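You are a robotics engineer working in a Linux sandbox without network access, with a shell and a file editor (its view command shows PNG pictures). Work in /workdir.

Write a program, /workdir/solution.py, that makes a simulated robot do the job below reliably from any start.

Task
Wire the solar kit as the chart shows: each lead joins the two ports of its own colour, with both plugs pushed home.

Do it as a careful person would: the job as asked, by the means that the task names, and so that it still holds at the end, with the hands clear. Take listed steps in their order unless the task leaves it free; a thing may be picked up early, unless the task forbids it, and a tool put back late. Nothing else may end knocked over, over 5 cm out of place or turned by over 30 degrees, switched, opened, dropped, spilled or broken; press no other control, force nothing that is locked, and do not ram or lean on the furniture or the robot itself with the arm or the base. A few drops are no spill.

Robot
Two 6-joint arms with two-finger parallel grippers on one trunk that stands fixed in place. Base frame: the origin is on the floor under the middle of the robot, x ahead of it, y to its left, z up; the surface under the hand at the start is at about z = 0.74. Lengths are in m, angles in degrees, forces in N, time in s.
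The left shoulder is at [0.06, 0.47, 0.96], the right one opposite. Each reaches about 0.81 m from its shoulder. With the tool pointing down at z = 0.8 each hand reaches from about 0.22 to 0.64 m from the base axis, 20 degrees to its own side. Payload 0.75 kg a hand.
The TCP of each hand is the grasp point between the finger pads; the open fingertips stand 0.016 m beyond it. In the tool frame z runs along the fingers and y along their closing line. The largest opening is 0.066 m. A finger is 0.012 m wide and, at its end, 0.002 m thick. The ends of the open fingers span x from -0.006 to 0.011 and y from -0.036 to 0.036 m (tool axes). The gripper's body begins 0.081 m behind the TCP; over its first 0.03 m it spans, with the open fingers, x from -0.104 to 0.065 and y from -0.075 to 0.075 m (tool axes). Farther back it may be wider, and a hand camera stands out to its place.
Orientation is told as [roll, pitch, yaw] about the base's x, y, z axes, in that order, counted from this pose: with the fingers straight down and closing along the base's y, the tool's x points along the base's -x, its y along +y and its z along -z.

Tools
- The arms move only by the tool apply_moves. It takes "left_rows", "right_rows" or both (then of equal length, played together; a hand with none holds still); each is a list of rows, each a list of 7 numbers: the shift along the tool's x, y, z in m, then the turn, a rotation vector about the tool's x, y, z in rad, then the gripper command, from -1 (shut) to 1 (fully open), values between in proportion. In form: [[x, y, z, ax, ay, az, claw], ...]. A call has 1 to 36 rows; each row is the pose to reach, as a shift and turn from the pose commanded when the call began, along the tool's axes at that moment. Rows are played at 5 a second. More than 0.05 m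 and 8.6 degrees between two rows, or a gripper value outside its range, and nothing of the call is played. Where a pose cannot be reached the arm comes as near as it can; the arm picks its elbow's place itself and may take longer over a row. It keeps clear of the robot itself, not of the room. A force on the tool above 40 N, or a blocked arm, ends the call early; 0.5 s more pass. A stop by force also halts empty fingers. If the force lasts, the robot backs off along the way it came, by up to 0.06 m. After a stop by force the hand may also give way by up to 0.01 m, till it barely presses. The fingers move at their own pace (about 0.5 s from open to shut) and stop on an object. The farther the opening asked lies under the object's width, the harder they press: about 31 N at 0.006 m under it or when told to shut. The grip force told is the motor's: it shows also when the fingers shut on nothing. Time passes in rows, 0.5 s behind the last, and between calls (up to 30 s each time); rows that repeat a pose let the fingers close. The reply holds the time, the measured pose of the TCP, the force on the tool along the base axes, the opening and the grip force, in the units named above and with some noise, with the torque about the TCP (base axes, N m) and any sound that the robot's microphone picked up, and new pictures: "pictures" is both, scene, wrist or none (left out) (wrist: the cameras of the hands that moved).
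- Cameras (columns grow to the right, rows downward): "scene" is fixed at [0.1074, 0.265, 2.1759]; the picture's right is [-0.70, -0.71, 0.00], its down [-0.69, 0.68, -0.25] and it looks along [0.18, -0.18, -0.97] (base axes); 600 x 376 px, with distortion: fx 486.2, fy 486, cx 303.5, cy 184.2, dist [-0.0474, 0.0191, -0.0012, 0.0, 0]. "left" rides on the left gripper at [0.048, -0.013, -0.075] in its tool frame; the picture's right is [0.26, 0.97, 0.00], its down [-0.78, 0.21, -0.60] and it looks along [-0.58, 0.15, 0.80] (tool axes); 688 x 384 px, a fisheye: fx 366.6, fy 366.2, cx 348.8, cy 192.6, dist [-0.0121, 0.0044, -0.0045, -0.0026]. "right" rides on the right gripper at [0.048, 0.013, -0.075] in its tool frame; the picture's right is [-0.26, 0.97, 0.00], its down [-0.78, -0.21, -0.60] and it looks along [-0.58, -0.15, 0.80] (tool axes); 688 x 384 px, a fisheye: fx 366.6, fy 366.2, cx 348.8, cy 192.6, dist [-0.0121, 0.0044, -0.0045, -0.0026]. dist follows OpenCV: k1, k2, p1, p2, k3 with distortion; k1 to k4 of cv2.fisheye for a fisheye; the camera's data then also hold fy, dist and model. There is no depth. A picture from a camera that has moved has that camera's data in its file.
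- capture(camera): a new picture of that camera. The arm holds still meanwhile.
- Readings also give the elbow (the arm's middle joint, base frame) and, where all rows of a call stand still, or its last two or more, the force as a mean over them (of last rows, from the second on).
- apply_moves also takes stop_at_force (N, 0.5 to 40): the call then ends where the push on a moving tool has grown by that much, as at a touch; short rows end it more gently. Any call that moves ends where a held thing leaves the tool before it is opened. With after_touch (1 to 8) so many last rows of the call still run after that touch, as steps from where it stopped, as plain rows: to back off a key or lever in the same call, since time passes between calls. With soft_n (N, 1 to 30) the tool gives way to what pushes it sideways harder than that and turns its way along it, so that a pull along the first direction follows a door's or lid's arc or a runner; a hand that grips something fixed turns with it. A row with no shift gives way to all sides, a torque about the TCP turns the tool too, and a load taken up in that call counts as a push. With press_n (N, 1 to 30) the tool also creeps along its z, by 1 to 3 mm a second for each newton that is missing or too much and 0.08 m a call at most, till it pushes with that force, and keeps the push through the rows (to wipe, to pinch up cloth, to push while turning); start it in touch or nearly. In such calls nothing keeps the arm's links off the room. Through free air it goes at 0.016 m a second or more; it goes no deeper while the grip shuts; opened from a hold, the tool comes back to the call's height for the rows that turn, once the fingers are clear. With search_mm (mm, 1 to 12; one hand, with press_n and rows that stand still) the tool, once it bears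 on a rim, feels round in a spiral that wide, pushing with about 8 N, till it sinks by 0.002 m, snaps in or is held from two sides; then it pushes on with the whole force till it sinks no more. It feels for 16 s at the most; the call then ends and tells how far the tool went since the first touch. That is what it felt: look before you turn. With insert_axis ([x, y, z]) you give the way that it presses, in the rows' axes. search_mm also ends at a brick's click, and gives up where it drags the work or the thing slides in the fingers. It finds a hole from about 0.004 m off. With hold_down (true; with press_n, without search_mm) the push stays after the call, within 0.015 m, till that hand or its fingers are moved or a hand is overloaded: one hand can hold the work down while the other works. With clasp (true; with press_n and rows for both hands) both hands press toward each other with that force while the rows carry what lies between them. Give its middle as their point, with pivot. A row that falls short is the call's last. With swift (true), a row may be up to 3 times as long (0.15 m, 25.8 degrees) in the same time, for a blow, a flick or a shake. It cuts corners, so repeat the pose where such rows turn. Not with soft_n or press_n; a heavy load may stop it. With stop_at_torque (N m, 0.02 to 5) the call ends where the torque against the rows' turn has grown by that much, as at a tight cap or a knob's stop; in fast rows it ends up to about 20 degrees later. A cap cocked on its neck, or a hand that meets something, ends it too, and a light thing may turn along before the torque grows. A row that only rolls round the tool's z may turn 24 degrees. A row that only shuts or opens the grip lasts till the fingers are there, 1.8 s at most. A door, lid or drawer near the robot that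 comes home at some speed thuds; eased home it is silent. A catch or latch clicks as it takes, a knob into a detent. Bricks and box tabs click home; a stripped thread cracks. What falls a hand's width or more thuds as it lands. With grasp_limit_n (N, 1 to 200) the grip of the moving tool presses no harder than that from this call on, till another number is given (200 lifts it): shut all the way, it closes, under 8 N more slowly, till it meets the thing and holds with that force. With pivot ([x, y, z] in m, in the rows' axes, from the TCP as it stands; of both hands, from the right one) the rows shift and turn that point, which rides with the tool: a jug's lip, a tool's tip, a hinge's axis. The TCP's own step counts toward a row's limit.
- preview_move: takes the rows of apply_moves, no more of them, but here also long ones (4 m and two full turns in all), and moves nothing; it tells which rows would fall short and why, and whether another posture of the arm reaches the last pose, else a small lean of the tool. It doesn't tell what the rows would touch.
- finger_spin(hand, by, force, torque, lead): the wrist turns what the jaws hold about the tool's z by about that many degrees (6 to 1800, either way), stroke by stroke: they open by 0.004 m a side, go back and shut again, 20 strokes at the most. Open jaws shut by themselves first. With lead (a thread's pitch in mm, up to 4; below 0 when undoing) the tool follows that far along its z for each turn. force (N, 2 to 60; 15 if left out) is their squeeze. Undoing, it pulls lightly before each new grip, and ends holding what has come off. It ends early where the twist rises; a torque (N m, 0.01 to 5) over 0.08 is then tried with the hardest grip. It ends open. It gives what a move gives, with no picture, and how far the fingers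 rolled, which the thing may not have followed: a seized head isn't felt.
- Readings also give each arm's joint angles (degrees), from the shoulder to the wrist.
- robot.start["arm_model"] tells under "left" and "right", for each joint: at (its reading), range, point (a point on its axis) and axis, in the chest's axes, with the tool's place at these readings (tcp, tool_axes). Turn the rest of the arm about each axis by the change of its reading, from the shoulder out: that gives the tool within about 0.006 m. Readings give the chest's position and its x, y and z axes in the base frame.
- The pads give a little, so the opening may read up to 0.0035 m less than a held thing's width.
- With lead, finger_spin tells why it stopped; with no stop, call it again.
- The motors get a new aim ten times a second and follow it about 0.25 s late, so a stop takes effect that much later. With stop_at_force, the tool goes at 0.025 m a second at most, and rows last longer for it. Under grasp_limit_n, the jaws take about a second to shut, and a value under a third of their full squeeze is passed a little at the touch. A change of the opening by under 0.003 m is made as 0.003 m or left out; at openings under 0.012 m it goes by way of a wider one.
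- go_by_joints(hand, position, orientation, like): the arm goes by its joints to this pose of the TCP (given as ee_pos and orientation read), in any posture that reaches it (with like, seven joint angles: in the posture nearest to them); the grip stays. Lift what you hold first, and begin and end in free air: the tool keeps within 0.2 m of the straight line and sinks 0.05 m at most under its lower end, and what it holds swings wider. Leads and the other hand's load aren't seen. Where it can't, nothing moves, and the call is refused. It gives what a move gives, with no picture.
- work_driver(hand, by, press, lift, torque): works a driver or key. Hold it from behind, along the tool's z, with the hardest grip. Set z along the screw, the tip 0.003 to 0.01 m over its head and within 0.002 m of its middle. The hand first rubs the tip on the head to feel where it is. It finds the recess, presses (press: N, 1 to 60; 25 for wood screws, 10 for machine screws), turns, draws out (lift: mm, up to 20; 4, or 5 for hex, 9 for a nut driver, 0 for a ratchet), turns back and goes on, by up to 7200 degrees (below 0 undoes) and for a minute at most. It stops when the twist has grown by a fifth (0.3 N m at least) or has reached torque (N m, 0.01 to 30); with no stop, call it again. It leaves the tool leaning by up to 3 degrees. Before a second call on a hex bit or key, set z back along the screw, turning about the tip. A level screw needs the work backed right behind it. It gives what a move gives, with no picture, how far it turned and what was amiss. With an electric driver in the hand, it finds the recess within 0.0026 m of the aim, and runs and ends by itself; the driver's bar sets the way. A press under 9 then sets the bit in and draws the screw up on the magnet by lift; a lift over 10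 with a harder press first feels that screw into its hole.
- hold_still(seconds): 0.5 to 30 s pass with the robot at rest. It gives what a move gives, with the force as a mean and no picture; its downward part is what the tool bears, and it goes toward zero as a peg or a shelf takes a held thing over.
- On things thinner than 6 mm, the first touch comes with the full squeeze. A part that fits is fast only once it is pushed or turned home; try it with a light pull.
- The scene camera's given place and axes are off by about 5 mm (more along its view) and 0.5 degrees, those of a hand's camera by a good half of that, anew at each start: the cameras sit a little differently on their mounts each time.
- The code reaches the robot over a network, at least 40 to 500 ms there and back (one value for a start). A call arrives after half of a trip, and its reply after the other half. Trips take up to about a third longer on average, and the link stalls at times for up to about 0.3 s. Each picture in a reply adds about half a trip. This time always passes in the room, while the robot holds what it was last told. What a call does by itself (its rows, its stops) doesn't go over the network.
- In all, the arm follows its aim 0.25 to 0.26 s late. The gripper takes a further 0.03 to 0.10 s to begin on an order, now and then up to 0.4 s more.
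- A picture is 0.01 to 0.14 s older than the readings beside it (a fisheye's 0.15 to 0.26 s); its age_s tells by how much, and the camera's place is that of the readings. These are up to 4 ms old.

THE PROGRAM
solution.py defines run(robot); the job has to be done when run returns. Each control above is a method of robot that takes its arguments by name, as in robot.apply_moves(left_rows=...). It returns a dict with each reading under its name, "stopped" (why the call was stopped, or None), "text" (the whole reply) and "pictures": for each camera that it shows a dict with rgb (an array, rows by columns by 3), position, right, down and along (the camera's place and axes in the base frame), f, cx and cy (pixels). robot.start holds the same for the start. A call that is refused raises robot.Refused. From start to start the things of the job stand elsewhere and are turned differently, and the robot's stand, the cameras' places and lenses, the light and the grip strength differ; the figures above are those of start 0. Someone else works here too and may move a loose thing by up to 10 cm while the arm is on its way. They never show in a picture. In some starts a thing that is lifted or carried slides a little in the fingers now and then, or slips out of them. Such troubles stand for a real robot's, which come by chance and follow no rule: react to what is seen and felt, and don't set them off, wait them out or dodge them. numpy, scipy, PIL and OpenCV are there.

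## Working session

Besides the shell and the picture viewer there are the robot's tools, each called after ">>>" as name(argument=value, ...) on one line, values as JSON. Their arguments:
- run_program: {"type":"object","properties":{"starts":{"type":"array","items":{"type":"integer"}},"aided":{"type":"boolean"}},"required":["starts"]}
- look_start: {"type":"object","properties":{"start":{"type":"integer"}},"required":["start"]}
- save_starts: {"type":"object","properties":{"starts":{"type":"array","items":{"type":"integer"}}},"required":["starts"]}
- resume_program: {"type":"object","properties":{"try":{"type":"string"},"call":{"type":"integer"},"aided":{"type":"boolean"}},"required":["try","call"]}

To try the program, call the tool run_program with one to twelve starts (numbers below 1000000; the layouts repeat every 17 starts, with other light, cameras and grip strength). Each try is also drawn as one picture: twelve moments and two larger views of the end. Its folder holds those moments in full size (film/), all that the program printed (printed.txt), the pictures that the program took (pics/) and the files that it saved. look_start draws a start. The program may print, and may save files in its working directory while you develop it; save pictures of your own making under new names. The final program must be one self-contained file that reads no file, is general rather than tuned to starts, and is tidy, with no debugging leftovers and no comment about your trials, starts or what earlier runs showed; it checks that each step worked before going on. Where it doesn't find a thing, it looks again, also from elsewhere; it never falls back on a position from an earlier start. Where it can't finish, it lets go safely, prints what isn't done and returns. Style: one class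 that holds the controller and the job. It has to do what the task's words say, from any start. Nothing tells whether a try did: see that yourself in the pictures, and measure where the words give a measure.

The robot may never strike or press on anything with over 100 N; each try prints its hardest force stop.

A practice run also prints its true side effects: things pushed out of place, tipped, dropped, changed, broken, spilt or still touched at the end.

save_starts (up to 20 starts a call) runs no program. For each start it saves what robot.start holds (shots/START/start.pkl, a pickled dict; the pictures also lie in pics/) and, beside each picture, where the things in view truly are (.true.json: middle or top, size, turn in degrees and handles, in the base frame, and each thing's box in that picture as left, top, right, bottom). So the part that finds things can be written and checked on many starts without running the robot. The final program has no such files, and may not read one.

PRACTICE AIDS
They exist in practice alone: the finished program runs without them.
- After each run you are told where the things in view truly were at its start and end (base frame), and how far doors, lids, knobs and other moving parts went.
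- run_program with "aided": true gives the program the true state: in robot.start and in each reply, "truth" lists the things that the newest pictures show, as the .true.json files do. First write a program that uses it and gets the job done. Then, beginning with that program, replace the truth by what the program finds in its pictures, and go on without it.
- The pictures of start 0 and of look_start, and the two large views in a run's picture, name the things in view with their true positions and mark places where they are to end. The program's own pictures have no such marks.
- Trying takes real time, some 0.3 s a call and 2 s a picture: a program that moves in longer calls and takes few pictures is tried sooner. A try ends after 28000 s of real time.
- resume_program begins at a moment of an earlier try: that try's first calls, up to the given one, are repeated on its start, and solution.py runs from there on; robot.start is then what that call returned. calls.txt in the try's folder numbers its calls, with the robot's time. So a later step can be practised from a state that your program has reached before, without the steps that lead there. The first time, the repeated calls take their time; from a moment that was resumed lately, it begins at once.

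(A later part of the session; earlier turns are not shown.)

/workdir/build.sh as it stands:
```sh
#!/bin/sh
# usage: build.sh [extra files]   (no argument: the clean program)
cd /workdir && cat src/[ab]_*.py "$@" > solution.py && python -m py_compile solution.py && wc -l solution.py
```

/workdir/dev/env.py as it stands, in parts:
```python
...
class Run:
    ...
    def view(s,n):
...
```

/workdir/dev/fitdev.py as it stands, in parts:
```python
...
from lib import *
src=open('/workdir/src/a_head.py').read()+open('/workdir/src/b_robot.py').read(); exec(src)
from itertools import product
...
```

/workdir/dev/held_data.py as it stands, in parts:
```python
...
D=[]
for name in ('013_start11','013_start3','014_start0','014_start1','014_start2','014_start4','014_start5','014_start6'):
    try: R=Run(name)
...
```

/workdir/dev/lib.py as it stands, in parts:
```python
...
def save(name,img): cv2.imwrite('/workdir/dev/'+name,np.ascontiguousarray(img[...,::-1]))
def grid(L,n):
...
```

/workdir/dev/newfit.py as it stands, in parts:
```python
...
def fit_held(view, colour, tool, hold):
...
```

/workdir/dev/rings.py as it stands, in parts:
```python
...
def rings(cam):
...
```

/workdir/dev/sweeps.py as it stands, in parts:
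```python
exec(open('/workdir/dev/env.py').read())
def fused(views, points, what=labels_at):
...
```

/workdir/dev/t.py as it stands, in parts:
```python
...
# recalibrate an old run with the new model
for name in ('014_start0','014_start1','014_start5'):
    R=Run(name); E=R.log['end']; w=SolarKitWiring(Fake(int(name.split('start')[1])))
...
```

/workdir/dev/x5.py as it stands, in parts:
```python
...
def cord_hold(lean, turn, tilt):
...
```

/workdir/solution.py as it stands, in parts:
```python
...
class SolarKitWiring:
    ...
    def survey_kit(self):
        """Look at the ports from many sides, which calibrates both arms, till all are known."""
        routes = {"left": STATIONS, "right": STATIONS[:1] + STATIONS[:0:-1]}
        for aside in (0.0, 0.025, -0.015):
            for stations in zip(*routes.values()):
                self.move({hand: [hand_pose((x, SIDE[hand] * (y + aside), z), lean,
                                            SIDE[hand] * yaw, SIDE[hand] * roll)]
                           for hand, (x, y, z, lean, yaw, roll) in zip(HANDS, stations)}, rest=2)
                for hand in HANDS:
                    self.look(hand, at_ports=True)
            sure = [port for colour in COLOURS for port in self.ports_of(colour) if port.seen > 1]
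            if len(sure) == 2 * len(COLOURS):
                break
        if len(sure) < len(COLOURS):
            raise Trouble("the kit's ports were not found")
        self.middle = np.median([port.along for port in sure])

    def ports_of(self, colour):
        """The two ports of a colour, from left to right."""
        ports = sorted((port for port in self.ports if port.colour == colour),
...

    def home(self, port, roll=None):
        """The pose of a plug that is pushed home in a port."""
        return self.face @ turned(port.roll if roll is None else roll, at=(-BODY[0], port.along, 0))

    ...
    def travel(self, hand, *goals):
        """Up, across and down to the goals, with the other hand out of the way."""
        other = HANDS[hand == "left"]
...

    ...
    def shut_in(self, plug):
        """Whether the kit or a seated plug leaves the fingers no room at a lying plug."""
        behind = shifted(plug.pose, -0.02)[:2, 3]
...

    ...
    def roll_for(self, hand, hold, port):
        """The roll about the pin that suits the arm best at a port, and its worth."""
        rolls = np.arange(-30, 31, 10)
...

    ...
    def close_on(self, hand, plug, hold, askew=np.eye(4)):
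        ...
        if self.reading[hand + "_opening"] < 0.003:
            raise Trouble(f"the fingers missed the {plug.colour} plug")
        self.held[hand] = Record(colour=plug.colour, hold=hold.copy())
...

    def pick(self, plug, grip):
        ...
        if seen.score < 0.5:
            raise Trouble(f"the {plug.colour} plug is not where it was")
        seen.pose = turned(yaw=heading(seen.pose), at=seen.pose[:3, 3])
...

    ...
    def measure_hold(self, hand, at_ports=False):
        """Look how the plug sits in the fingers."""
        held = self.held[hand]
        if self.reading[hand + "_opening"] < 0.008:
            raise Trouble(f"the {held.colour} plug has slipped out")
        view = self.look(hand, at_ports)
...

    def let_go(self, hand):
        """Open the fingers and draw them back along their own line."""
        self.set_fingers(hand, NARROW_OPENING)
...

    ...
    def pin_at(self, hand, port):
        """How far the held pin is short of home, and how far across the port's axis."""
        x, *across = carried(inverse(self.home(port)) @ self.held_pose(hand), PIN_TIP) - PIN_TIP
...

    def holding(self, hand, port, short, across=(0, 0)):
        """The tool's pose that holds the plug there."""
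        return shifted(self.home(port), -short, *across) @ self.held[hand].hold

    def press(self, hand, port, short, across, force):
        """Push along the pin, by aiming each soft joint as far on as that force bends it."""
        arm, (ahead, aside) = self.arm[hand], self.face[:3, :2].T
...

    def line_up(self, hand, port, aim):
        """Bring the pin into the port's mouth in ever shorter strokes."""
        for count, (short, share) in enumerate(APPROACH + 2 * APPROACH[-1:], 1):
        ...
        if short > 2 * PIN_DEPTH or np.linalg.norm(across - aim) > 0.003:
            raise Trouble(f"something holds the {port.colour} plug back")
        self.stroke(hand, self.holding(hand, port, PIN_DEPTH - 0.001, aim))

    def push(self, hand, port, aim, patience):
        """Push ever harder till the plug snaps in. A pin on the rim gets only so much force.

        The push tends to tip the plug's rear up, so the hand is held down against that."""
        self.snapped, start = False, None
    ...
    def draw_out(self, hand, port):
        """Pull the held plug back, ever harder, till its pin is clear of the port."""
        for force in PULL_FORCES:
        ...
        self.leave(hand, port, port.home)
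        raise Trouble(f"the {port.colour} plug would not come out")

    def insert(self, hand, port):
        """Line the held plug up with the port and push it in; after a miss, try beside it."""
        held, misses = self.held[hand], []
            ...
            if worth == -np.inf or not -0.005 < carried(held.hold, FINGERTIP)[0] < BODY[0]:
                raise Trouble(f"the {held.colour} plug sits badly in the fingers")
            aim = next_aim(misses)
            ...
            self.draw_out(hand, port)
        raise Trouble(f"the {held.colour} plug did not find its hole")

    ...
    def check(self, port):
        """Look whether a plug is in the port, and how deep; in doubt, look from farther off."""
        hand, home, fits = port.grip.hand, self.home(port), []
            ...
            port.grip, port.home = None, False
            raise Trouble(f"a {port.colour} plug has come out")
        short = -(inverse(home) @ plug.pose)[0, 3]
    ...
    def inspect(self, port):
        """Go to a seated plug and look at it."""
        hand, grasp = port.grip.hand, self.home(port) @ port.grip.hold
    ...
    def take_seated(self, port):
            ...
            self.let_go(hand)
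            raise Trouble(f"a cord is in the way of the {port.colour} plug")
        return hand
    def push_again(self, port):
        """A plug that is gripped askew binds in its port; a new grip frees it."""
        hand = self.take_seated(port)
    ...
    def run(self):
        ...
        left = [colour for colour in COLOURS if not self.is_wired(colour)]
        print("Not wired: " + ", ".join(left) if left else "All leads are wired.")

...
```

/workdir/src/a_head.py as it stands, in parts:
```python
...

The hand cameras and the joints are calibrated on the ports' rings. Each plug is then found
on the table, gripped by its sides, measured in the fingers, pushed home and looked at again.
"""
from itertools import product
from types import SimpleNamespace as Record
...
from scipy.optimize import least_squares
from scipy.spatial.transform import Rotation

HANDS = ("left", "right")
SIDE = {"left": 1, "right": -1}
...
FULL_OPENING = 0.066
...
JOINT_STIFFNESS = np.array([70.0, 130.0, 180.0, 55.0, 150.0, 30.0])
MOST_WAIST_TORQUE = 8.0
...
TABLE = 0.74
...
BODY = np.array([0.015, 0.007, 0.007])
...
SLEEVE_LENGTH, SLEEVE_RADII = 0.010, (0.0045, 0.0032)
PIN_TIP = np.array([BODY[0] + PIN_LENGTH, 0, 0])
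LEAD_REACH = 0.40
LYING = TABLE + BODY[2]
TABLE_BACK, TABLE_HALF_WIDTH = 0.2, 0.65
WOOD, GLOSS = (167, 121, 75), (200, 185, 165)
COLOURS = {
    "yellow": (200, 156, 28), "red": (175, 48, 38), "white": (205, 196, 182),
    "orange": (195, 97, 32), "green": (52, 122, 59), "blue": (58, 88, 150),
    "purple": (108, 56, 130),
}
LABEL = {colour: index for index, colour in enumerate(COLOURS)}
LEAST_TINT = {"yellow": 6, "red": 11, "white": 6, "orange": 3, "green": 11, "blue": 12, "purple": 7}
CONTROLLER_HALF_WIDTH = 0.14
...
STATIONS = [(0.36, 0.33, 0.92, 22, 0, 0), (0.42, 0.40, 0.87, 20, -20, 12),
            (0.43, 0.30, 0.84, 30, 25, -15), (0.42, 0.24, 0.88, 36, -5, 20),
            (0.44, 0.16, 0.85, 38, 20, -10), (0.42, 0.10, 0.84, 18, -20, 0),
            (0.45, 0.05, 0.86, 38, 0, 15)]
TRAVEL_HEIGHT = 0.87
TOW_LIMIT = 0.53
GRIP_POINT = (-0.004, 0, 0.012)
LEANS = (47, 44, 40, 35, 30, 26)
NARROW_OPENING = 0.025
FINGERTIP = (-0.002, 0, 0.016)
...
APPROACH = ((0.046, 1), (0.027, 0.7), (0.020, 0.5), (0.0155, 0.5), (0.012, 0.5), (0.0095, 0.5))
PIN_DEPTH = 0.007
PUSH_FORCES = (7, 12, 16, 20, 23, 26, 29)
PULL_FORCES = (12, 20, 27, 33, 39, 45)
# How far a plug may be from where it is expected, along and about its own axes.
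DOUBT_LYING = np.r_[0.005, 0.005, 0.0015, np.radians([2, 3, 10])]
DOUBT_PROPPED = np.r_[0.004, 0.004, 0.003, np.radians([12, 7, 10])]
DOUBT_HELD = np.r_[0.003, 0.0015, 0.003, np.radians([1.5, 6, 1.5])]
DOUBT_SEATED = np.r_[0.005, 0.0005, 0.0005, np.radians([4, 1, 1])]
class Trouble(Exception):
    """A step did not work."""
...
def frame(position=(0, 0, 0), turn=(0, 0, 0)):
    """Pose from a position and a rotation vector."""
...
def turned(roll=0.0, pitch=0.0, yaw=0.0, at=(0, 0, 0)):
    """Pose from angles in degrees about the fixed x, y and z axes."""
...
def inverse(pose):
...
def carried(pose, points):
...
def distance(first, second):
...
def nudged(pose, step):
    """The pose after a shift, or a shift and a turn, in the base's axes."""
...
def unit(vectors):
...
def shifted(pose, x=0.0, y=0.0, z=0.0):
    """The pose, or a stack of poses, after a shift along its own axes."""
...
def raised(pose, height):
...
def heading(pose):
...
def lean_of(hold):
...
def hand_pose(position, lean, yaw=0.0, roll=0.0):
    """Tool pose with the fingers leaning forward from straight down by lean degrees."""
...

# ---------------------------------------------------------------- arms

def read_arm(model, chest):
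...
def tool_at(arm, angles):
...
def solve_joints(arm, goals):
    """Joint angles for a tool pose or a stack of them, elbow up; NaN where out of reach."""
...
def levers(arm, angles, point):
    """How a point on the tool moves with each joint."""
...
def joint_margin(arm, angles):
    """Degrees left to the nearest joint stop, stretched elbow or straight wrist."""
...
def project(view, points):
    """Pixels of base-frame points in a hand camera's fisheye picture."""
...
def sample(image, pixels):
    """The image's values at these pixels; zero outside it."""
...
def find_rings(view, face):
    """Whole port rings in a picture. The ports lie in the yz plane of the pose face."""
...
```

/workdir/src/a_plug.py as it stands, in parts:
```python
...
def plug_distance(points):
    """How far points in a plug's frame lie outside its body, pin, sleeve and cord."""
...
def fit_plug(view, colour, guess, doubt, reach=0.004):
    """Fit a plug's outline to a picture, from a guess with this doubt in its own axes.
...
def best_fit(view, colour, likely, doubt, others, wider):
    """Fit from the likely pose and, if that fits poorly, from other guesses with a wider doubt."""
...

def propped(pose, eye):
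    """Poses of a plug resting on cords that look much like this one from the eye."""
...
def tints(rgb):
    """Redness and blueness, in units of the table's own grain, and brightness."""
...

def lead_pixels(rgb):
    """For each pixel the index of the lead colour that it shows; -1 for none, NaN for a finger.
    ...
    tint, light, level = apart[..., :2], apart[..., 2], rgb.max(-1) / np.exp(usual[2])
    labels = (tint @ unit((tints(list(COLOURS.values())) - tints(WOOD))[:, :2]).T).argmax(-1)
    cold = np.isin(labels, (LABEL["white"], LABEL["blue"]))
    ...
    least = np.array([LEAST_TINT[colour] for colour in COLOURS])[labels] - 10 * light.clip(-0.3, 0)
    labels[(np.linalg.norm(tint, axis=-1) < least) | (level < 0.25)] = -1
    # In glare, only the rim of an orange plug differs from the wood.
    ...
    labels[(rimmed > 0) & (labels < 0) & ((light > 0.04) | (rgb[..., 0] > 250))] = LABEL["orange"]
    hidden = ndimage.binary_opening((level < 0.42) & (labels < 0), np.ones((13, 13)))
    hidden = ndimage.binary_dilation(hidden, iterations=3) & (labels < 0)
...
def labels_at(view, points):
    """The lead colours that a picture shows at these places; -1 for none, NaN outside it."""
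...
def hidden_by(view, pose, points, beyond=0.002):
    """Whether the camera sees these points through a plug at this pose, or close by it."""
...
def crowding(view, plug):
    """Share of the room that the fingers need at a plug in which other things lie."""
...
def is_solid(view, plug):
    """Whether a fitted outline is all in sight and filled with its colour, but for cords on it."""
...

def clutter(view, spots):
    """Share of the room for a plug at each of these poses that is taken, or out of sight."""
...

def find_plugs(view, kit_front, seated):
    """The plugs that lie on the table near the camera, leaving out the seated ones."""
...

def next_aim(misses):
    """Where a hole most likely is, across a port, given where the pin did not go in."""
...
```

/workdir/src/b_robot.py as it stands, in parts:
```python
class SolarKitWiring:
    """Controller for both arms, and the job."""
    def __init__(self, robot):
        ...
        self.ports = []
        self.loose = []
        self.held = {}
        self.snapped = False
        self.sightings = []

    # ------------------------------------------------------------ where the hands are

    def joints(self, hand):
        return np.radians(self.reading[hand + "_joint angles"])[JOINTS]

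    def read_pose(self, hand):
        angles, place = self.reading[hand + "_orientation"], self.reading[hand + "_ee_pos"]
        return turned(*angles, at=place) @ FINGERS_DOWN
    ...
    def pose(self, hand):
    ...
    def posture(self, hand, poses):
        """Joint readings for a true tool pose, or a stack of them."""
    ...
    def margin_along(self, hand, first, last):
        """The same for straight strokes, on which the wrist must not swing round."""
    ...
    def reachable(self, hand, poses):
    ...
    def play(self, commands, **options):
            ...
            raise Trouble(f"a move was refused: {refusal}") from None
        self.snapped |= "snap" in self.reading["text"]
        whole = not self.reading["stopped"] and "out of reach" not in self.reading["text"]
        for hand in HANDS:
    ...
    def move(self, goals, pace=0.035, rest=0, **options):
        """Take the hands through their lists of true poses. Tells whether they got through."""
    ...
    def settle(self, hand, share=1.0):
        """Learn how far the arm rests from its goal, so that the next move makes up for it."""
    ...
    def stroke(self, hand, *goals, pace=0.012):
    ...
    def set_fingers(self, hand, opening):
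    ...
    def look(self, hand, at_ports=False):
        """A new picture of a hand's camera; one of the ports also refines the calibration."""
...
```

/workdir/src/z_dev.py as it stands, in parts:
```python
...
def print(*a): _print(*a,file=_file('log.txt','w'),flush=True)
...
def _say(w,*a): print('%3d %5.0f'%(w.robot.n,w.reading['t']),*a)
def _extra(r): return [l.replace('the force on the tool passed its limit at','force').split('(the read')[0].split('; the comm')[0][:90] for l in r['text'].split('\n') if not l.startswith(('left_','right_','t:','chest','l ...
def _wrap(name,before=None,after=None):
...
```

View /workdir/dev/o.png

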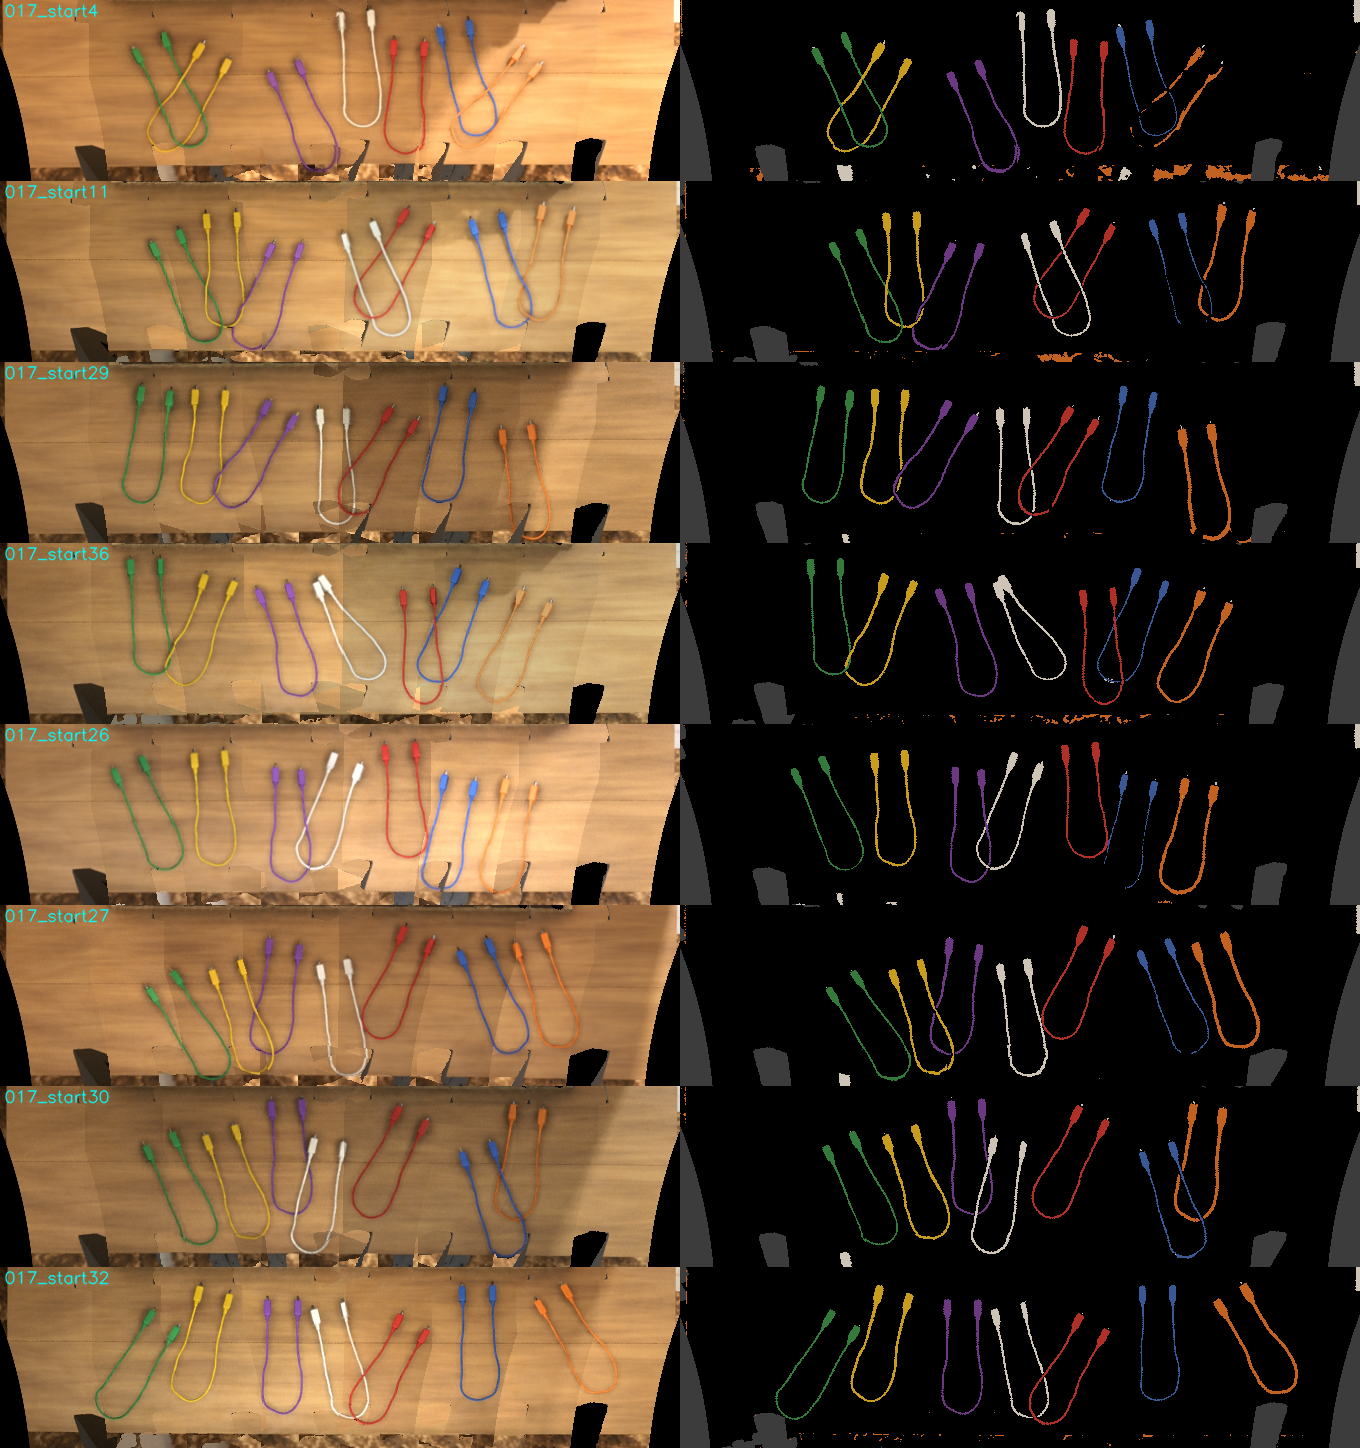

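```bash
cd /workdir/dev && python - <<'EOF'
exec(open('/workdir/dev/env.py').read())
src=open('/workdir/src/a_plug.py').read(); i=src.index('def lead_pixels'); j=src.index('    labels = (tint @')
exec(src[i:j].replace('lead_pixels','raw')+'    return tint,light\n')
print(unit((tints(list(COLOURS.values())) - tints(WOOD))[:, :2]), (tints(list(COLOURS.values())) - tints(WOOD)))
out=[]
for name,y in (('017_start11',-0.33),('017_start26',-0.23),('017_start27',-0.33),('017_start36',-0.2)):
    R=Run(name); V=[R.view(n) for n in sorted(R.V)[-8:]]; v=min(V,key=lambda v:abs(v.pose[1,3]-y))
    tint,light=raw(v.smooth); X,Y=np.meshgrid(np.arange(0.5,0.19,-0.0008),np.arange(y+0.12,y-0.12,-0.0008),indexing='ij'); px=project(v,np.stack([X,Y,X*0+0.744],-1))
    s=sample(np.linalg.norm(tint,axis=-1),px); l=sample(light,px); 
    col=lambda a:cv2.applyColorMap(a.clip(0,255).astype(np.uint8),cv2.COLORMAP_JET)[...,::-1]
    out+=[sample(v.rgb,px).astype(np.uint8),col(s*255/24),col(128+l*255/1.6)]
    for row in (150,250,290): 
        k=s[row].argmax(); print(name,row,s[row,max(k-6,0):k+7:2],l[row,max(k-6,0):k+7:2],sample(v.smooth,px[row,k:k+1]))
save('o.png',grid(out,6))
EOF
```

```text
[[-0.12 -0.99]
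 [ 0.99  0.13]
 [-0.81  0.58]
 [ 0.79 -0.62]
 [-0.99 -0.1 ]
 [-0.82  0.57]
 [ 0.44  0.9 ]] [[ -2.35 -19.18   0.18]
 [ 30.76   4.09   0.05]
 [ -8.98   6.44   0.2 ]
 [ 12.16  -9.55   0.15]
 [-37.48  -3.9   -1.12]
 [-23.6   16.23  -1.01]
 [ 10.36  21.04  -0.42]]
017_start11 150 [ 2.36  7.36 15.64 21.99  0.    0.    0.  ] [-0.38 -0.54 -0.77 -0.9   0.    0.    0.  ] [[ 89.97 120.74 188.55]]
017_start11 250 [ 1.08  4.51 11.   16.08 13.16  6.49  1.78] [-0.08 -0.21 -0.47 -0.67 -0.51 -0.22 -0.07] [[121.04 135.22 191.69]]
017_start11 290 [ 1.15  5.11 11.7  16.32 12.83  6.19  1.73] [-0.07 -0.21 -0.47 -0.66 -0.49 -0.22 -0.08] [[117.72 131.28 187.79]]
017_start26 150 [ 1.65  6.24 13.71 18.87 14.05  6.42  1.7 ] [-0.12 -0.21 -0.43 -0.65 -0.49 -0.24 -0.12] [[126.32 149.51 226.15]]
017_start26 250 [ 3.04  7.48 15.14 21.46 16.44 11.29 16.05] [-0.04 -0.03 -0.02 -0.08 -0.21 -0.42 -0.69] [[233.17  97.02  83.01]]
017_start26 290 [ 1.14  4.83 12.03 16.78 12.47  5.35  1.44] [-0.06 -0.2  -0.46 -0.65 -0.47 -0.17 -0.04] [[129.83 147.14 223.91]]
017_start27 150 [ 2.49  8.3  16.75 21.95 17.86  8.96  2.66] [-0.41 -0.5  -0.7  -0.84 -0.74 -0.44 -0.25] [[ 68.84  81.06 128.72]]
017_start27 250 [ 1.77  6.42 14.29 19.52 14.09  6.52  2.  ] [-0.09 -0.24 -0.57 -0.81 -0.56 -0.23 -0.1 ] [[ 74.6   81.61 126.07]]
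017_start27 290 [ 1.24  4.53 12.07 19.97 16.84  8.01  2.86] [-0.12 -0.22 -0.46 -0.76 -0.67 -0.29 -0.11] [[ 74.04  82.71 128.03]]
017_start36 150 [ 1.61  5.68 16.03 23.96 19.63  7.39  1.17] [-0.08 -0.09 -0.07 -0.03 -0.11 -0.17 -0.17] [[169.98  66.28  63.23]]
017_start36 250 [ 1.68  7.31 17.75 23.84 13.43  3.5   0.63] [-0.03  0.   -0.02 -0.11 -0.11 -0.06 -0.08] [[159.83  61.4   44.23]]
017_start36 290 [ 2.16  8.5  18.28 21.95 11.42  2.63  0.87] [ 0.02  0.04 -0.   -0.08 -0.09 -0.02 -0.01] [[161.39  66.12  48.35]]
```

View /workdir/dev/o.png

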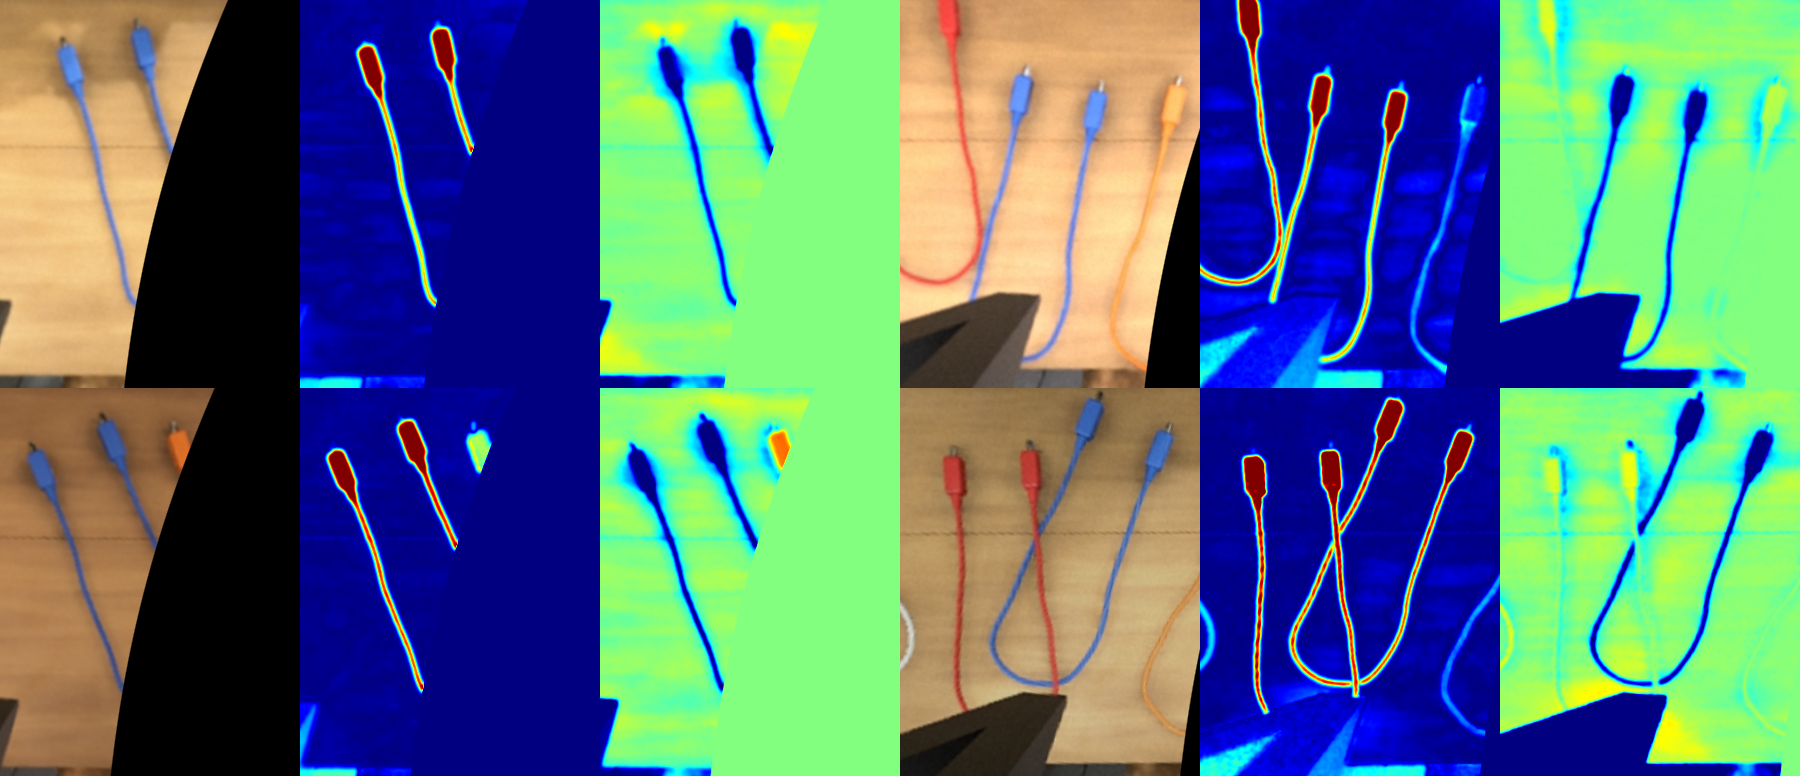

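```bash
cd /workdir/dev && python - <<'EOF'
exec(open('/workdir/dev/env.py').read())
from collections import Counter
C=Counter()
for name in ('013_start3','013_start11','014_start0','014_start1','014_start2','014_start4','014_start5','014_start6','015_start5'):
    try: R=Run(name)
    except Exception as e: print(name,e); continue
    for n,k,rep in R.log['calls']:
        for l in rep['text'].split('\n'):
            if not l.startswith(('left_','right_','t:','chest','left joints','right joints','stops so far','taken','truth')):
                import re; C[re.sub(r'[-\d.]+','#',l)[:200]]+=1
for k,v in C.most_common(): print(v,k)
EOF
```

```text
76 heard: snap
42 stopped in row # (right hand): the force on the tool passed its limit at # N (the readings are from after the stop); the commanded pose is now the measured one
14 stopped in row # (left hand): the force on the tool passed its limit at # N (the readings are from after the stop); the commanded pose is now the measured one
5 heard: pop
1 left hand out of reach, approached as far as the arm can: row # (row #: the arm can't take that pose from this posture; short by # m and # degrees)
1 heard: thud
```

```bash
cd /workdir && python - <<'EOF'
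def sub(path, old, new, count=1):
    s=open(path).read(); assert s.count(old)>=1, old; open(path,'w').write(s.replace(old,new,count))
H='src/a_head.py'; P='src/a_plug.py'; R='src/b_robot.py'
sub(H,'''The hand cameras and the joints are calibrated on the ports' rings. Each plug is then found
on the table, gripped by its sides, measured in the fingers, pushed home and looked at again.
''','''The hand cameras and the joints are calibrated on the ports' rings. The leads are then lifted by
their cords and laid out side by side before their ports. Each plug is gripped by its sides,
measured in the fingers, pushed home till it snaps, and looked at again.
''')
sub(H,'''from scipy.spatial.transform''','''from scipy.sparse.csgraph import connected_components, dijkstra
from scipy.spatial import KDTree, distance_matrix
from scipy.spatial.transform''')
sub(H,'''LEAD_REACH = 0.40
LYING = TABLE + BODY[2]
TABLE_BACK, TABLE_HALF_WIDTH = 0.2, 0.65''','''LEAD_REACH, HALF_LEAD = 0.40, 0.21
LYING, CORD_LYING = TABLE + BODY[2], TABLE + 0.003
TABLE_BACK, TABLE_HALF_WIDTH = 0.212, 0.65''')
sub(H,'"green": 11, "blue": 12','"green": 9, "blue": 8')
sub(H,'''TRAVEL_HEIGHT = 0.87
TOW_LIMIT = 0.53
''','''SWEEP = (0.24, 0.08, -0.08, -0.24)
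FIRST_LANE, LANE_WIDTH, LANE_DEPTH = 0.125, 0.12, 0.1
TRAVEL_HEIGHT, CARRY_HEIGHT = 0.87, 0.815
# The ways of a hand that holds a cord, ahead and up in shares of the length that hangs from it.
LIFTING = ((0.03, 0.25), (0.2, 0.7), (0.35, 1.3))
LAYING = ((1, 1.3), (1, 0.97), (0.75, 0.9), (0.45, 0.68), (0.15, 0.3), (0, 0.08), (-0.08, 0.01))
CORD_OPENING = 0.02
''')
sub(H,'''# ---------------------------------------------------------------- arms
''','''def cord_hold(lean, yaw, tilt):
    """Tool pose, in a lying cord's frame, with the fingertips on the table astride the cord."""
    hold = turned(tilt, 0, yaw) @ hand_pose((0, 0, 0), lean)
    tip = carried(hold, (0.0025 - 0.0085 * np.sign(lean), 0, FINGERTIP[2]))
    return nudged(hold, (0, 0, TABLE - CORD_LYING) - tip)


# ---------------------------------------------------------------- arms
''')
sub(P,'''    labels[(np.linalg.norm(tint''','''    least += 4 * (cold & (level < 0.5))
    labels[(np.linalg.norm(tint''')
s=open(P).read(); i=s.index("def propped(")
s=s[:i]+'''def fit_held(view, colour, likely):
    """Fit a plug between the fingers, where it may have tipped or slid."""
    fits = []
    for handicap, slides, pitches in ((0, [0], [0]), (0.03, [0], (-9, 9)),
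                                      (0.08, (-0.006, 0, 0.006), (-18, 0, 18))):
        for x, pitch in product(slides, pitches):
            plug = fit_plug(view, colour, likely @ turned(pitch=pitch, at=(x, 0, 0)), DOUBT_HELD)
            fits.append((plug.score - handicap, plug))
        best = max(fits, key=lambda fit: fit[0])[1]
        if handicap and best.score > 0.7:
            break
    return best


'''+s[i:]
i=s.index("def clutter("); j=s.index("def find_plugs(")
s=s[:i]+'''def table_places(middle, reach, kit_front, step=0.002):
    """A grid of places on the table, round a middle and short of the kit."""
    low = np.maximum(middle[:2] - reach, (TABLE_BACK, -TABLE_HALF_WIDTH))
    high = np.minimum(middle[:2] + reach, (kit_front - 0.008, TABLE_HALF_WIDTH))
    return np.stack(np.meshgrid(*map(np.arange, low, high, (step, step)), CORD_LYING), -1)[:, :, 0]


'''+s[j:]
old=s[s.index("def find_plugs("):s.index("def next_aim(")]
new='''def find_plugs(view, colour, kit_front, seated):
    """The plugs of a colour that lie near the camera, leaving out those at the seated poses."""
    eye = view.pose[:3, 3]
    places = table_places(eye, 0.3, kit_front) + (0, 0, LYING - CORD_LYING)
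    thick = ndimage.uniform_filter(1.0 * (labels_at(view, places) == LABEL[colour]), 7) > 0.55
    middles = places[thick & (np.linalg.norm(places - eye, axis=-1) < 1.45 * (eye[2] - TABLE))]
    middles = middles[::1 + len(middles) // 800]
    for pose in seated:
        middles = middles[~hidden_by(view, pose, middles)]
    within = [(x, y, 0.002, 1.0) for x in (-0.012, -0.004, 0.004, 0.012) for y in (-0.005, 0.005)]
    within += [(x, 0, -0.001, 0.9) for x in (-0.020, -0.025, -0.030, -0.036)]
    around = [(x, y, 0, -0.6) for x in (-0.026, -0.010, 0.010) for y in (-0.014, 0.014)]
    around += [(x, y, 0, -0.45) for x in (0.026, 0.034) for y in (-0.007, -0.003, 0, 0.003, 0.007)]
    probes, worth = np.split(np.array(within + around), [3], axis=1)
    yaws = np.arange(0, 360, 10)
    probes = np.array([carried(turned(yaw=yaw), probes) for yaw in yaws])
    shown = labels_at(view, middles[:, None, None] + probes)
    match = np.where(np.isnan(shown), 0.3, shown == LABEL[colour]) @ worth[:, 0]
    plugs = []
    for _ in range(4):
        if not match.size or match.max() < 7:
            break
        place, turn = np.unravel_index(match.argmax(), match.shape)
        guess = turned(yaw=yaws[turn], at=middles[place])
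        plug = best_fit(view, colour, guess, DOUBT_FOUND, propped(guess, eye)[::5], DOUBT_PROPPED)
        match[np.linalg.norm(middles - middles[place], axis=1) < 0.008] = 0
        if plug.score > 0.55 and is_solid(view, plug) and all(
                plug_distance(carried(inverse(other.pose), plug.pose[:3, 3])) > 0.004
                for other in plugs):
            plug.crowding, plug.eye = crowding(view, plug), eye
            plugs.append(plug)
            match[plug_distance(carried(inverse(plug.pose), middles)) < 0.005] = 0
    return plugs


'''
s=s.replace(old,new)
s+='''

# ---------------------------------------------------------------- cords in pictures

def fused_labels(views, points):
    """The lead colours at these places, each as the nearest camera that sees it shows it."""
    shown = np.array([labels_at(view, points) for view in views])
    ranges = np.array([np.linalg.norm(points - view.pose[:3, 3], axis=-1) for view in views])
    nearest = np.where(np.isnan(shown), np.inf, ranges).argmin(0)
    return np.take_along_axis(shown, nearest[None], 0)[0]


def trace_lead(colour, places, labels, anchor):
    """A lead's points, and how far along its cord each is from a loose plug; None if unseen.

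    The anchor is where the cord leaves a seated plug, if there is one."""
    own = labels == LABEL[colour]
    points, ends = places[own], ndimage.gaussian_filter(1.0 * own, 2.5)[own] > 0.7
    if len(points) < 100:
        return None
    tree = KDTree(points)
    steps = tree.sparse_distance_matrix(tree, 0.04).tocsr()
    steps.data += 2 * (steps.data - 0.012).clip(0)
    _, parts = connected_components(steps)
    sizes = np.bincount(parts)[parts]
    away = -sizes if anchor is None else np.linalg.norm(points - anchor, axis=1)
    ends &= (sizes > sizes.max() / 3) & ((away > 0.03) | (anchor is None))
    if not ends.any():
        along = dijkstra(steps, indices=np.where(sizes == sizes.max(), away, np.inf).argmin())
        ends[np.nan_to_num(along, posinf=0).argmax()] = True
    along = dijkstra(steps, indices=np.flatnonzero(ends), min_only=True)
    return Record(colour=colour, points=points[along < 1], along=along[along < 1], anchor=anchor)


def cord_poses(points, places):
    """Poses that lie along a cord, which is given by its points, near these places."""
    weight = np.exp(-0.5 * (distance_matrix(places, points) / 0.006) ** 2)
    middles = weight @ points / weight.sum(1, keepdims=True)
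    offsets = (points - middles[:, None]) @ (1, 1j, 0)
    yaws = np.angle((weight * offsets ** 2).sum(1), deg=True) / 2
    return np.array([turned(yaw=yaw, at=middle) for yaw, middle in zip(yaws, middles)])


def covered(poses, points, back, ahead, aside):
    """How many of the points lie in a box about each pose."""
    x, y, _ = np.moveaxis((points - poses[:, None, :3, 3]) @ poses[:, :3, :3], -1, 0)
    return ((x > -back) & (x < ahead) & (np.abs(y) < aside)).sum(1)
'''
open(P,'w').write(s)
sub(H,'''DOUBT_LYING =''','''DOUBT_FOUND = np.r_[0.005, 0.005, 0.001, np.radians([2, 2, 15])]
DOUBT_LYING =''')
sub(R,'''        self.loose = []
        self.held = {}
        self.snapped = False
        self.sightings = []
''','''        self.sightings = []
        self.lanes = {}
        self.leads = {}
        self.litter = np.zeros((0, 3))
        self.whereabouts = {}
        self.bad_spots = np.zeros((0, 3))
        self.held = {}
        self.snapped = False
''')
sub(R,'''        self.snapped |= "snap" in self.reading["text"]
''','''        for sound in re.findall(r"\\b(snap|pop)\\b", self.reading["text"]):
            self.snapped = sound == "snap"
''')
sub(H,"from itertools import product","import re\nfrom itertools import product")
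EOF
cat > src/b_zjob.py <<'EOF'

    def survey_kit(self):
        """Look at the ports from many sides, which calibrates both arms, till all are known."""
        routes = {"left": STATIONS, "right": STATIONS[:1] + STATIONS[:0:-1]}
        for aside in (0.0, 0.025, -0.015):
            for stations in zip(*routes.values()):
                self.move({hand: [hand_pose((x, SIDE[hand] * (y + aside), z), lean,
                                            SIDE[hand] * yaw, SIDE[hand] * roll)]
                           for hand, (x, y, z, lean, yaw, roll) in zip(HANDS, stations)}, rest=2)
                for hand in HANDS:
                    self.look(hand, at_ports=True)
            sure = [port for colour in COLOURS for port in self.ports_of(colour) if port.seen > 1]
            if len(sure) == 2 * len(COLOURS):
                break
        if len(sure) < len(COLOURS):
            raise Trouble("the kit's ports were not found")
        self.plan_lanes(np.median([port.along for port in sure]))

    def plan_lanes(self, median):
        """Give each lead a lane on the table, in the order of the ports from the middle out."""
        pairs = [sorted(self.ports_of(colour), key=lambda port: abs(port.along - median))
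                 for colour in COLOURS if len(self.ports_of(colour)) == 2]
        self.middle = np.median([inner.along for inner, _ in pairs] or [median])
        taken = []
        for _, outer in sorted(pairs, key=lambda pair: abs(pair[1].along - self.middle)):
            side = np.sign(outer.along - self.middle)
            out = FIRST_LANE + LANE_WIDTH * taken.count(side)
            self.lanes[outer.colour] = self.middle + side * out
            self.whereabouts[outer.colour] = self.lane_place(self.lanes[outer.colour])[:3, 3]
            taken.append(side)

    def lane_place(self, along):
        """Where the plugs lie in a lane."""
        return self.face @ frame((-LANE_DEPTH, along, CORD_LYING - self.face[2, 3]))

    def ports_of(self, colour):
        """The two ports of a colour, from left to right."""
        ports = sorted((port for port in self.ports if port.colour == colour),
                       key=lambda port: -port.seen)
        return sorted(ports[:2], key=lambda port: -port.along)

    def home(self, port, roll=None):
        """The pose of a plug that is pushed home in a port."""
        return self.face @ turned(port.roll if roll is None else roll, at=(-BODY[0], port.along, 0))

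    def seated(self, colour):
        return [self.home(port) for port in self.ports_of(colour) if port.grip]

    # ------------------------------------------------------------ getting about

    def aloft(self, hand, pose):
        """The pose above this one in which a hand is clear of the table and the kit."""
        back, height = (0.09, CARRY_HEIGHT) if hand in self.held else (0.06, TRAVEL_HEIGHT)
        return nudged(pose, (min(self.face[0, 3] - back - pose[0, 3], 0), 0,
                             max(height - pose[2, 3], 0)))

    def make_room(self, hand, goals):
        other = HANDS[hand == "left"]
        if min(SIDE[hand] * (goal[1, 3] - self.goal[other][1, 3]) for goal in goals) < 0.38:
            self.park(other)

    def travel(self, hand, *goals):
        """Up, across and down to the goals, with the other hand out of the way."""
        self.make_room(hand, goals)
        self.lag[hand] = np.zeros(6)
        start = self.pose(hand)
        route = [shifted(start, z=-0.04)] if start[2, 3] < TABLE + 0.04 else []
        route += [self.aloft(hand, pose) for pose in (route[0] if route else start, goals[0])]
        self.stroke(hand, *self.reachable(hand, route), *goals,
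                    pace=0.027 if hand in self.held else 0.042)

    def approach(self, hand, grasp, opening):
        """Take the open fingers to a little short of a grasp."""
        self.opening[hand] = opening
        self.travel(hand, *self.reachable(hand, [shifted(grasp, z=-0.09)]), shifted(grasp, z=-0.05))
        self.settle(hand)

    def park(self, hand):
        self.travel(hand, hand_pose((0.35, SIDE[hand] * 0.5, 0.92), 0))

    # ------------------------------------------------------------ finding leads and plugs

    def sweep(self):
        """Look over the whole table with both hands, and trace the leads on it."""
        self.opening = dict.fromkeys(HANDS, FULL_OPENING)
        self.lag = {hand: np.zeros(6) for hand in HANDS}
        self.move({hand: self.reachable(hand, [raised(self.aloft(hand, self.goal[hand]), 0.02)])
                   for hand in HANDS}, pace=0.042)
        views = []
        for y in SWEEP[::1 if sum(goal[1, 3] for goal in self.goal.values()) > 0 else -1]:
            self.move({hand: [hand_pose((0.35, y + 0.33 * side, 1.04), -15, -90 * side)]
                       for hand, side in SIDE.items()}, pace=0.042, rest=2)
            views += [self.look(hand) for hand in HANDS]
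        self.trace(views)

    def trace(self, views):
        places = table_places(np.zeros(2), 1.0, self.face[0, 3] - 0.004)
        labels = fused_labels(views, places)
        self.litter, self.leads = places[labels >= 0], {}
        for colour in self.lanes:
            anchors = [shifted(home, -BODY[0] - SLEEVE_LENGTH)[:3, 3] for home in self.seated(colour)]
            lead = len(anchors) < 2 and trace_lead(colour, places, labels, (anchors + [None])[0])
            if lead:
                self.leads[colour] = lead
                self.whereabouts[colour] = lead.points[lead.along < 0.01].mean(0)

    def scan(self, colour, slant):
        """Look down on where a lead's loose plugs last were, and tell those that are seen."""
        place, options = self.whereabouts[colour], []
        for hand, yaw, back in product(HANDS, (0, -20, 20, -40, 40), (0.07, 0.10, 0.04)):
            pose = shifted(hand_pose((*place[:2], LYING), 0, yaw), back, -SIDE[hand] * 0.02, -0.17)
            pose[0, 3] = np.clip(pose[0, 3], 0.26, self.face[0, 3] - 0.1)
            cost = abs(yaw - slant) / 100 + 8 * abs(back - 0.07) - SIDE[hand] * place[1]
            options.append((self.margin(hand, pose) < 3, cost, hand, pose))
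        *_, hand, pose = min(options, key=lambda option: option[:2])
        self.opening[hand] = FULL_OPENING
        self.travel(hand, pose)
        plugs = find_plugs(self.look(hand), colour, self.face[0, 3], self.seated(colour))
        if plugs:
            self.whereabouts[colour] = np.mean([plug.pose[:3, 3] for plug in plugs], 0)
        return plugs

    def find(self, colour):
        """The loose plugs of a lead; where one is missing, it is sought from elsewhere."""
        wanted, found = 2 - len(self.seated(colour)), []
        for slant in (0, -30, 30):
            place, plugs = self.whereabouts[colour], self.scan(colour, slant)
            if np.linalg.norm(self.whereabouts[colour] - place) > 0.06:
                plugs = self.scan(colour, slant) or plugs
            found += [plug for plug in plugs
                      if all(distance(plug.pose, other.pose) > 0.012 for other in found)]
            if len(found) >= wanted:
                break
            if not found and slant == 0:
                self.sweep()
        return sorted(found, key=lambda plug: -plug.score)[:wanted]

    # ------------------------------------------------------------ laying leads out

    def cord_grips(self, lead, whole):
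        """The best ways to grip a cord: in its middle to move the whole lead, else near a plug."""
        wanted = min(lead.along.max(), HALF_LEAD if whole else 0.08)
        near = np.flatnonzero(np.abs(lead.along - wanted) < 0.04)
        near = near[::1 + len(near) // 50]
        spots = cord_poses(lead.points, lead.points[near])
        costs = (300 if whole else 100) * np.abs(lead.along[near] - wanted)
        costs += 0.25 * covered(spots, self.litter, 0.012, 0.012, 0.017)
        costs += 15 * covered(spots, self.bad_spots, 0.015, 0.015, 0.015)
        ways = np.array(list(product((-45, -30, -15, 0, 15, 30, 45), (0, -20, 20),
                                     (0, -12, 12, -24, 24))))
        costs = costs[:, None] - costs.min() + np.abs(ways) @ (0.1, 0.12, 0.2)
        for hand, yaw in product(HANDS, (-90, 90)):
            turns = [turned(yaw=180 * (abs(heading(spot) - yaw) > 90)) for spot in spots]
            grasps = (spots @ turns)[:, None] @ [cord_hold(*way) for way in ways]
            margin = self.margin_along(hand, shifted(grasps, z=-0.05), grasps)
            worth = np.where(margin > 2, np.minimum(margin, 10) - costs, -np.inf)
            index, way = np.unravel_index(worth.argmax(), worth.shape)
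            along, spot = lead.along[near[index]], spots[index]
            offsets = lead.points - spot[:3, 3]
            ahead = whole | (lead.along < along) & (np.linalg.norm(offsets, axis=1) < 0.03)
            course = np.angle(offsets[ahead].sum(0) @ (1, 1j, 0), deg=True)
            if worth.max() > -np.inf:
                yield Record(hand=hand, lead=lead, spot=spot, grasp=grasps[index, way],
                             pinch=turned(yaw=course, at=spot[:3, 3]), worth=worth.max(),
                             length=HALF_LEAD + 0.025 if whole else along + 0.035)

    def carries(self, grip, places, costs):
        """Ways to lift a gripped cord and to draw its plugs down onto each of these places.

        The lead turns with the hand, which leans over only as far as its reach demands."""
        def steps(shares):
            return np.array([frame(grip.length * np.array([x, 0, z])) for x, z in shares])

        laying = shifted(places, 0.025 - 0.92 * grip.length)[:, None] @ steps(LAYING)
        pinches = np.hstack([[grip.pinch @ steps(LIFTING)] * len(places), laying])
        if grip.lead.anchor is not None:
            offsets = pinches[..., :3, 3] - grip.lead.anchor
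            taut = (np.linalg.norm(offsets, axis=-1) + grip.length - 0.035 - LEAD_REACH).clip(0)
            pinches[..., :3, 3] -= taut[..., None] * unit(offsets)
            costs = costs + 500 * taut[:, len(LIFTING):].max(1)
        leans = np.array(list(product(range(-60, 61, 12), range(-30, 31, 10))))
        holds = np.array([turned(*lean) for lean in leans]) @ inverse(grip.pinch) @ grip.grasp
        poses = pinches[:, :, None] @ holds
        margin = self.margin(grip.hand, poses)
        worth = np.where(margin > 2, np.minimum(margin, 6) - np.hypot(*leans.T) / 4, -np.inf)
        for options, worths, cost in zip(poses, worth, costs):
            route = options[np.arange(len(options)), worths.argmax(1)]
            swing = np.abs(np.diff(self.posture(grip.hand, [grip.grasp, *route]), axis=0)).max()
            if worths.max(1).min() > -np.inf and swing < np.pi:
                yield Record(grip=grip, route=route,
                             worth=grip.worth + worths.max(1).mean() - cost - 2 * swing)

    def lane_carries(self, lead):
        """Ways to take a whole lead to its lane or, while that cannot be, to a free one."""
        lane = self.lanes[lead.colour]
        out = FIRST_LANE + LANE_WIDTH * np.arange(4)
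        lanes = self.middle + np.r_[-out, 0, out]
        places = np.array([self.lane_place(along) for along in lanes])
        others = self.litter[KDTree(lead.points).query(self.litter)[0] > 0]
        nearer = abs(lead.points[:, 1].mean() - lane) - np.abs(lanes - lane)
        costs = 40 * (np.abs(lanes - lane) > 0.01) - 40 * nearer
        costs += 0.25 * covered(places, others, HALF_LEAD, 0.03, 0.05)
        return [way for grip in self.cord_grips(lead, True)
                for way in self.carries(grip, places, costs)]

    def plug_carries(self, lead, port):
        """Ways to take one plug by its cord to a clear place, from which it can go to the port."""
        now = self.whereabouts[lead.colour]
        yaws = (0, -30, 30, -60, 60)
        places = np.array([turned(yaw=yaw, at=(x, y, CORD_LYING)) for yaw in yaws
                           for x in self.face[0, 3] - np.arange(0.09, 0.24, 0.025)
                           for y in np.arange(-0.55, 0.56, 0.02) if abs(y - now[1]) < 0.3])
        costs = 0.25 * covered(places, self.litter, 0.045, 0.035, 0.03)
        costs += 30 * np.linalg.norm(places[:, :3, 3] - now, axis=1) + 8 * np.abs(places[:, 1, 0])
        for swing in (-15, 15):
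            grips = self.direct_grips(places @ turned(yaw=swing, at=(0, 0, LYING - CORD_LYING)), port)
            costs -= np.max([grip.worth for grip in grips] + [np.full(len(places), -60)], 0) / 2
        if lead.anchor is not None:
            away = np.linalg.norm(places[:, :3, 3] - lead.anchor, axis=1)
            costs += 500 * (away - LEAD_REACH + 0.12).clip(0)
        best = costs.argsort()[:30]
        return [way for grip in self.cord_grips(lead, False)
                for way in self.carries(grip, places[best], costs[best])]

    def carry(self, way):
        """Pinch a cord on the table, lift it till its plugs hang free, and lay it down."""
        grip, hand, colour = way.grip, way.grip.hand, way.grip.lead.colour
        self.bad_spots = np.vstack([self.bad_spots, grip.spot[:3, 3]])
        self.make_room(hand, way.route)
        self.approach(hand, grip.grasp, CORD_OPENING)
        places = table_places(grip.spot[:3, 3], 0.018, self.face[0, 3], 0.001)
        points, seen = places[labels_at(self.look(hand), places) == LABEL[colour]], grip.spot
        if len(points) < 15:
            raise Trouble(f"the {colour} cord is not where it was")
        for _ in range(3):
            seen, = cord_poses(points, [seen[:3, 3]])
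        across = grip.spot[:3, 1]
        grasp = nudged(grip.grasp, across * (across @ (seen - grip.spot)[:3, 3]))
        self.close_in(hand, raised(grasp, -0.002))
        if not 0.001 < self.reading[hand + "_opening"] < 0.005:
            raise Trouble(f"the fingers did not get the {colour} cord alone")
        self.held[hand] = Record(colour=colour, grasp=grasp)
        self.lag[hand] = np.zeros(6)
        lifting, (above, *laying, end) = np.split(way.route, [len(LIFTING)])
        for goals in (lifting, [above]):
            self.stroke(hand, *goals, pace=0.02)
            if self.reading[hand + "_opening"] < 0.001:
                raise Trouble(f"the {colour} cord has slipped out")
        self.move({hand: []}, rest=3)
        self.stroke(hand, *laying)
        self.settle(hand, 0.6)
        self.stroke(hand, end)
        self.let_go(hand)
        self.bad_spots = self.bad_spots[:-1]

    def is_in_lane(self, lead):
        depth, along, _ = carried(inverse(self.lane_place(self.lanes[lead.colour])), lead.points).T
        return np.percentile(np.abs(along), 97) < 0.07 and np.median(depth[lead.along < 0.01]) > -0.08

    def sort_leads(self):
        """Lay each lead in its lane, so that no cord is later drawn over a loose plug."""
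        tries = dict.fromkeys(self.lanes, 0)
        for _ in range(3 * len(self.lanes)):
            self.sweep()
            ways = [way for colour, lead in self.leads.items()
                    if tries[colour] < 5 and not self.is_in_lane(lead)
                    for way in self.lane_carries(lead)]
            if not ways:
                break
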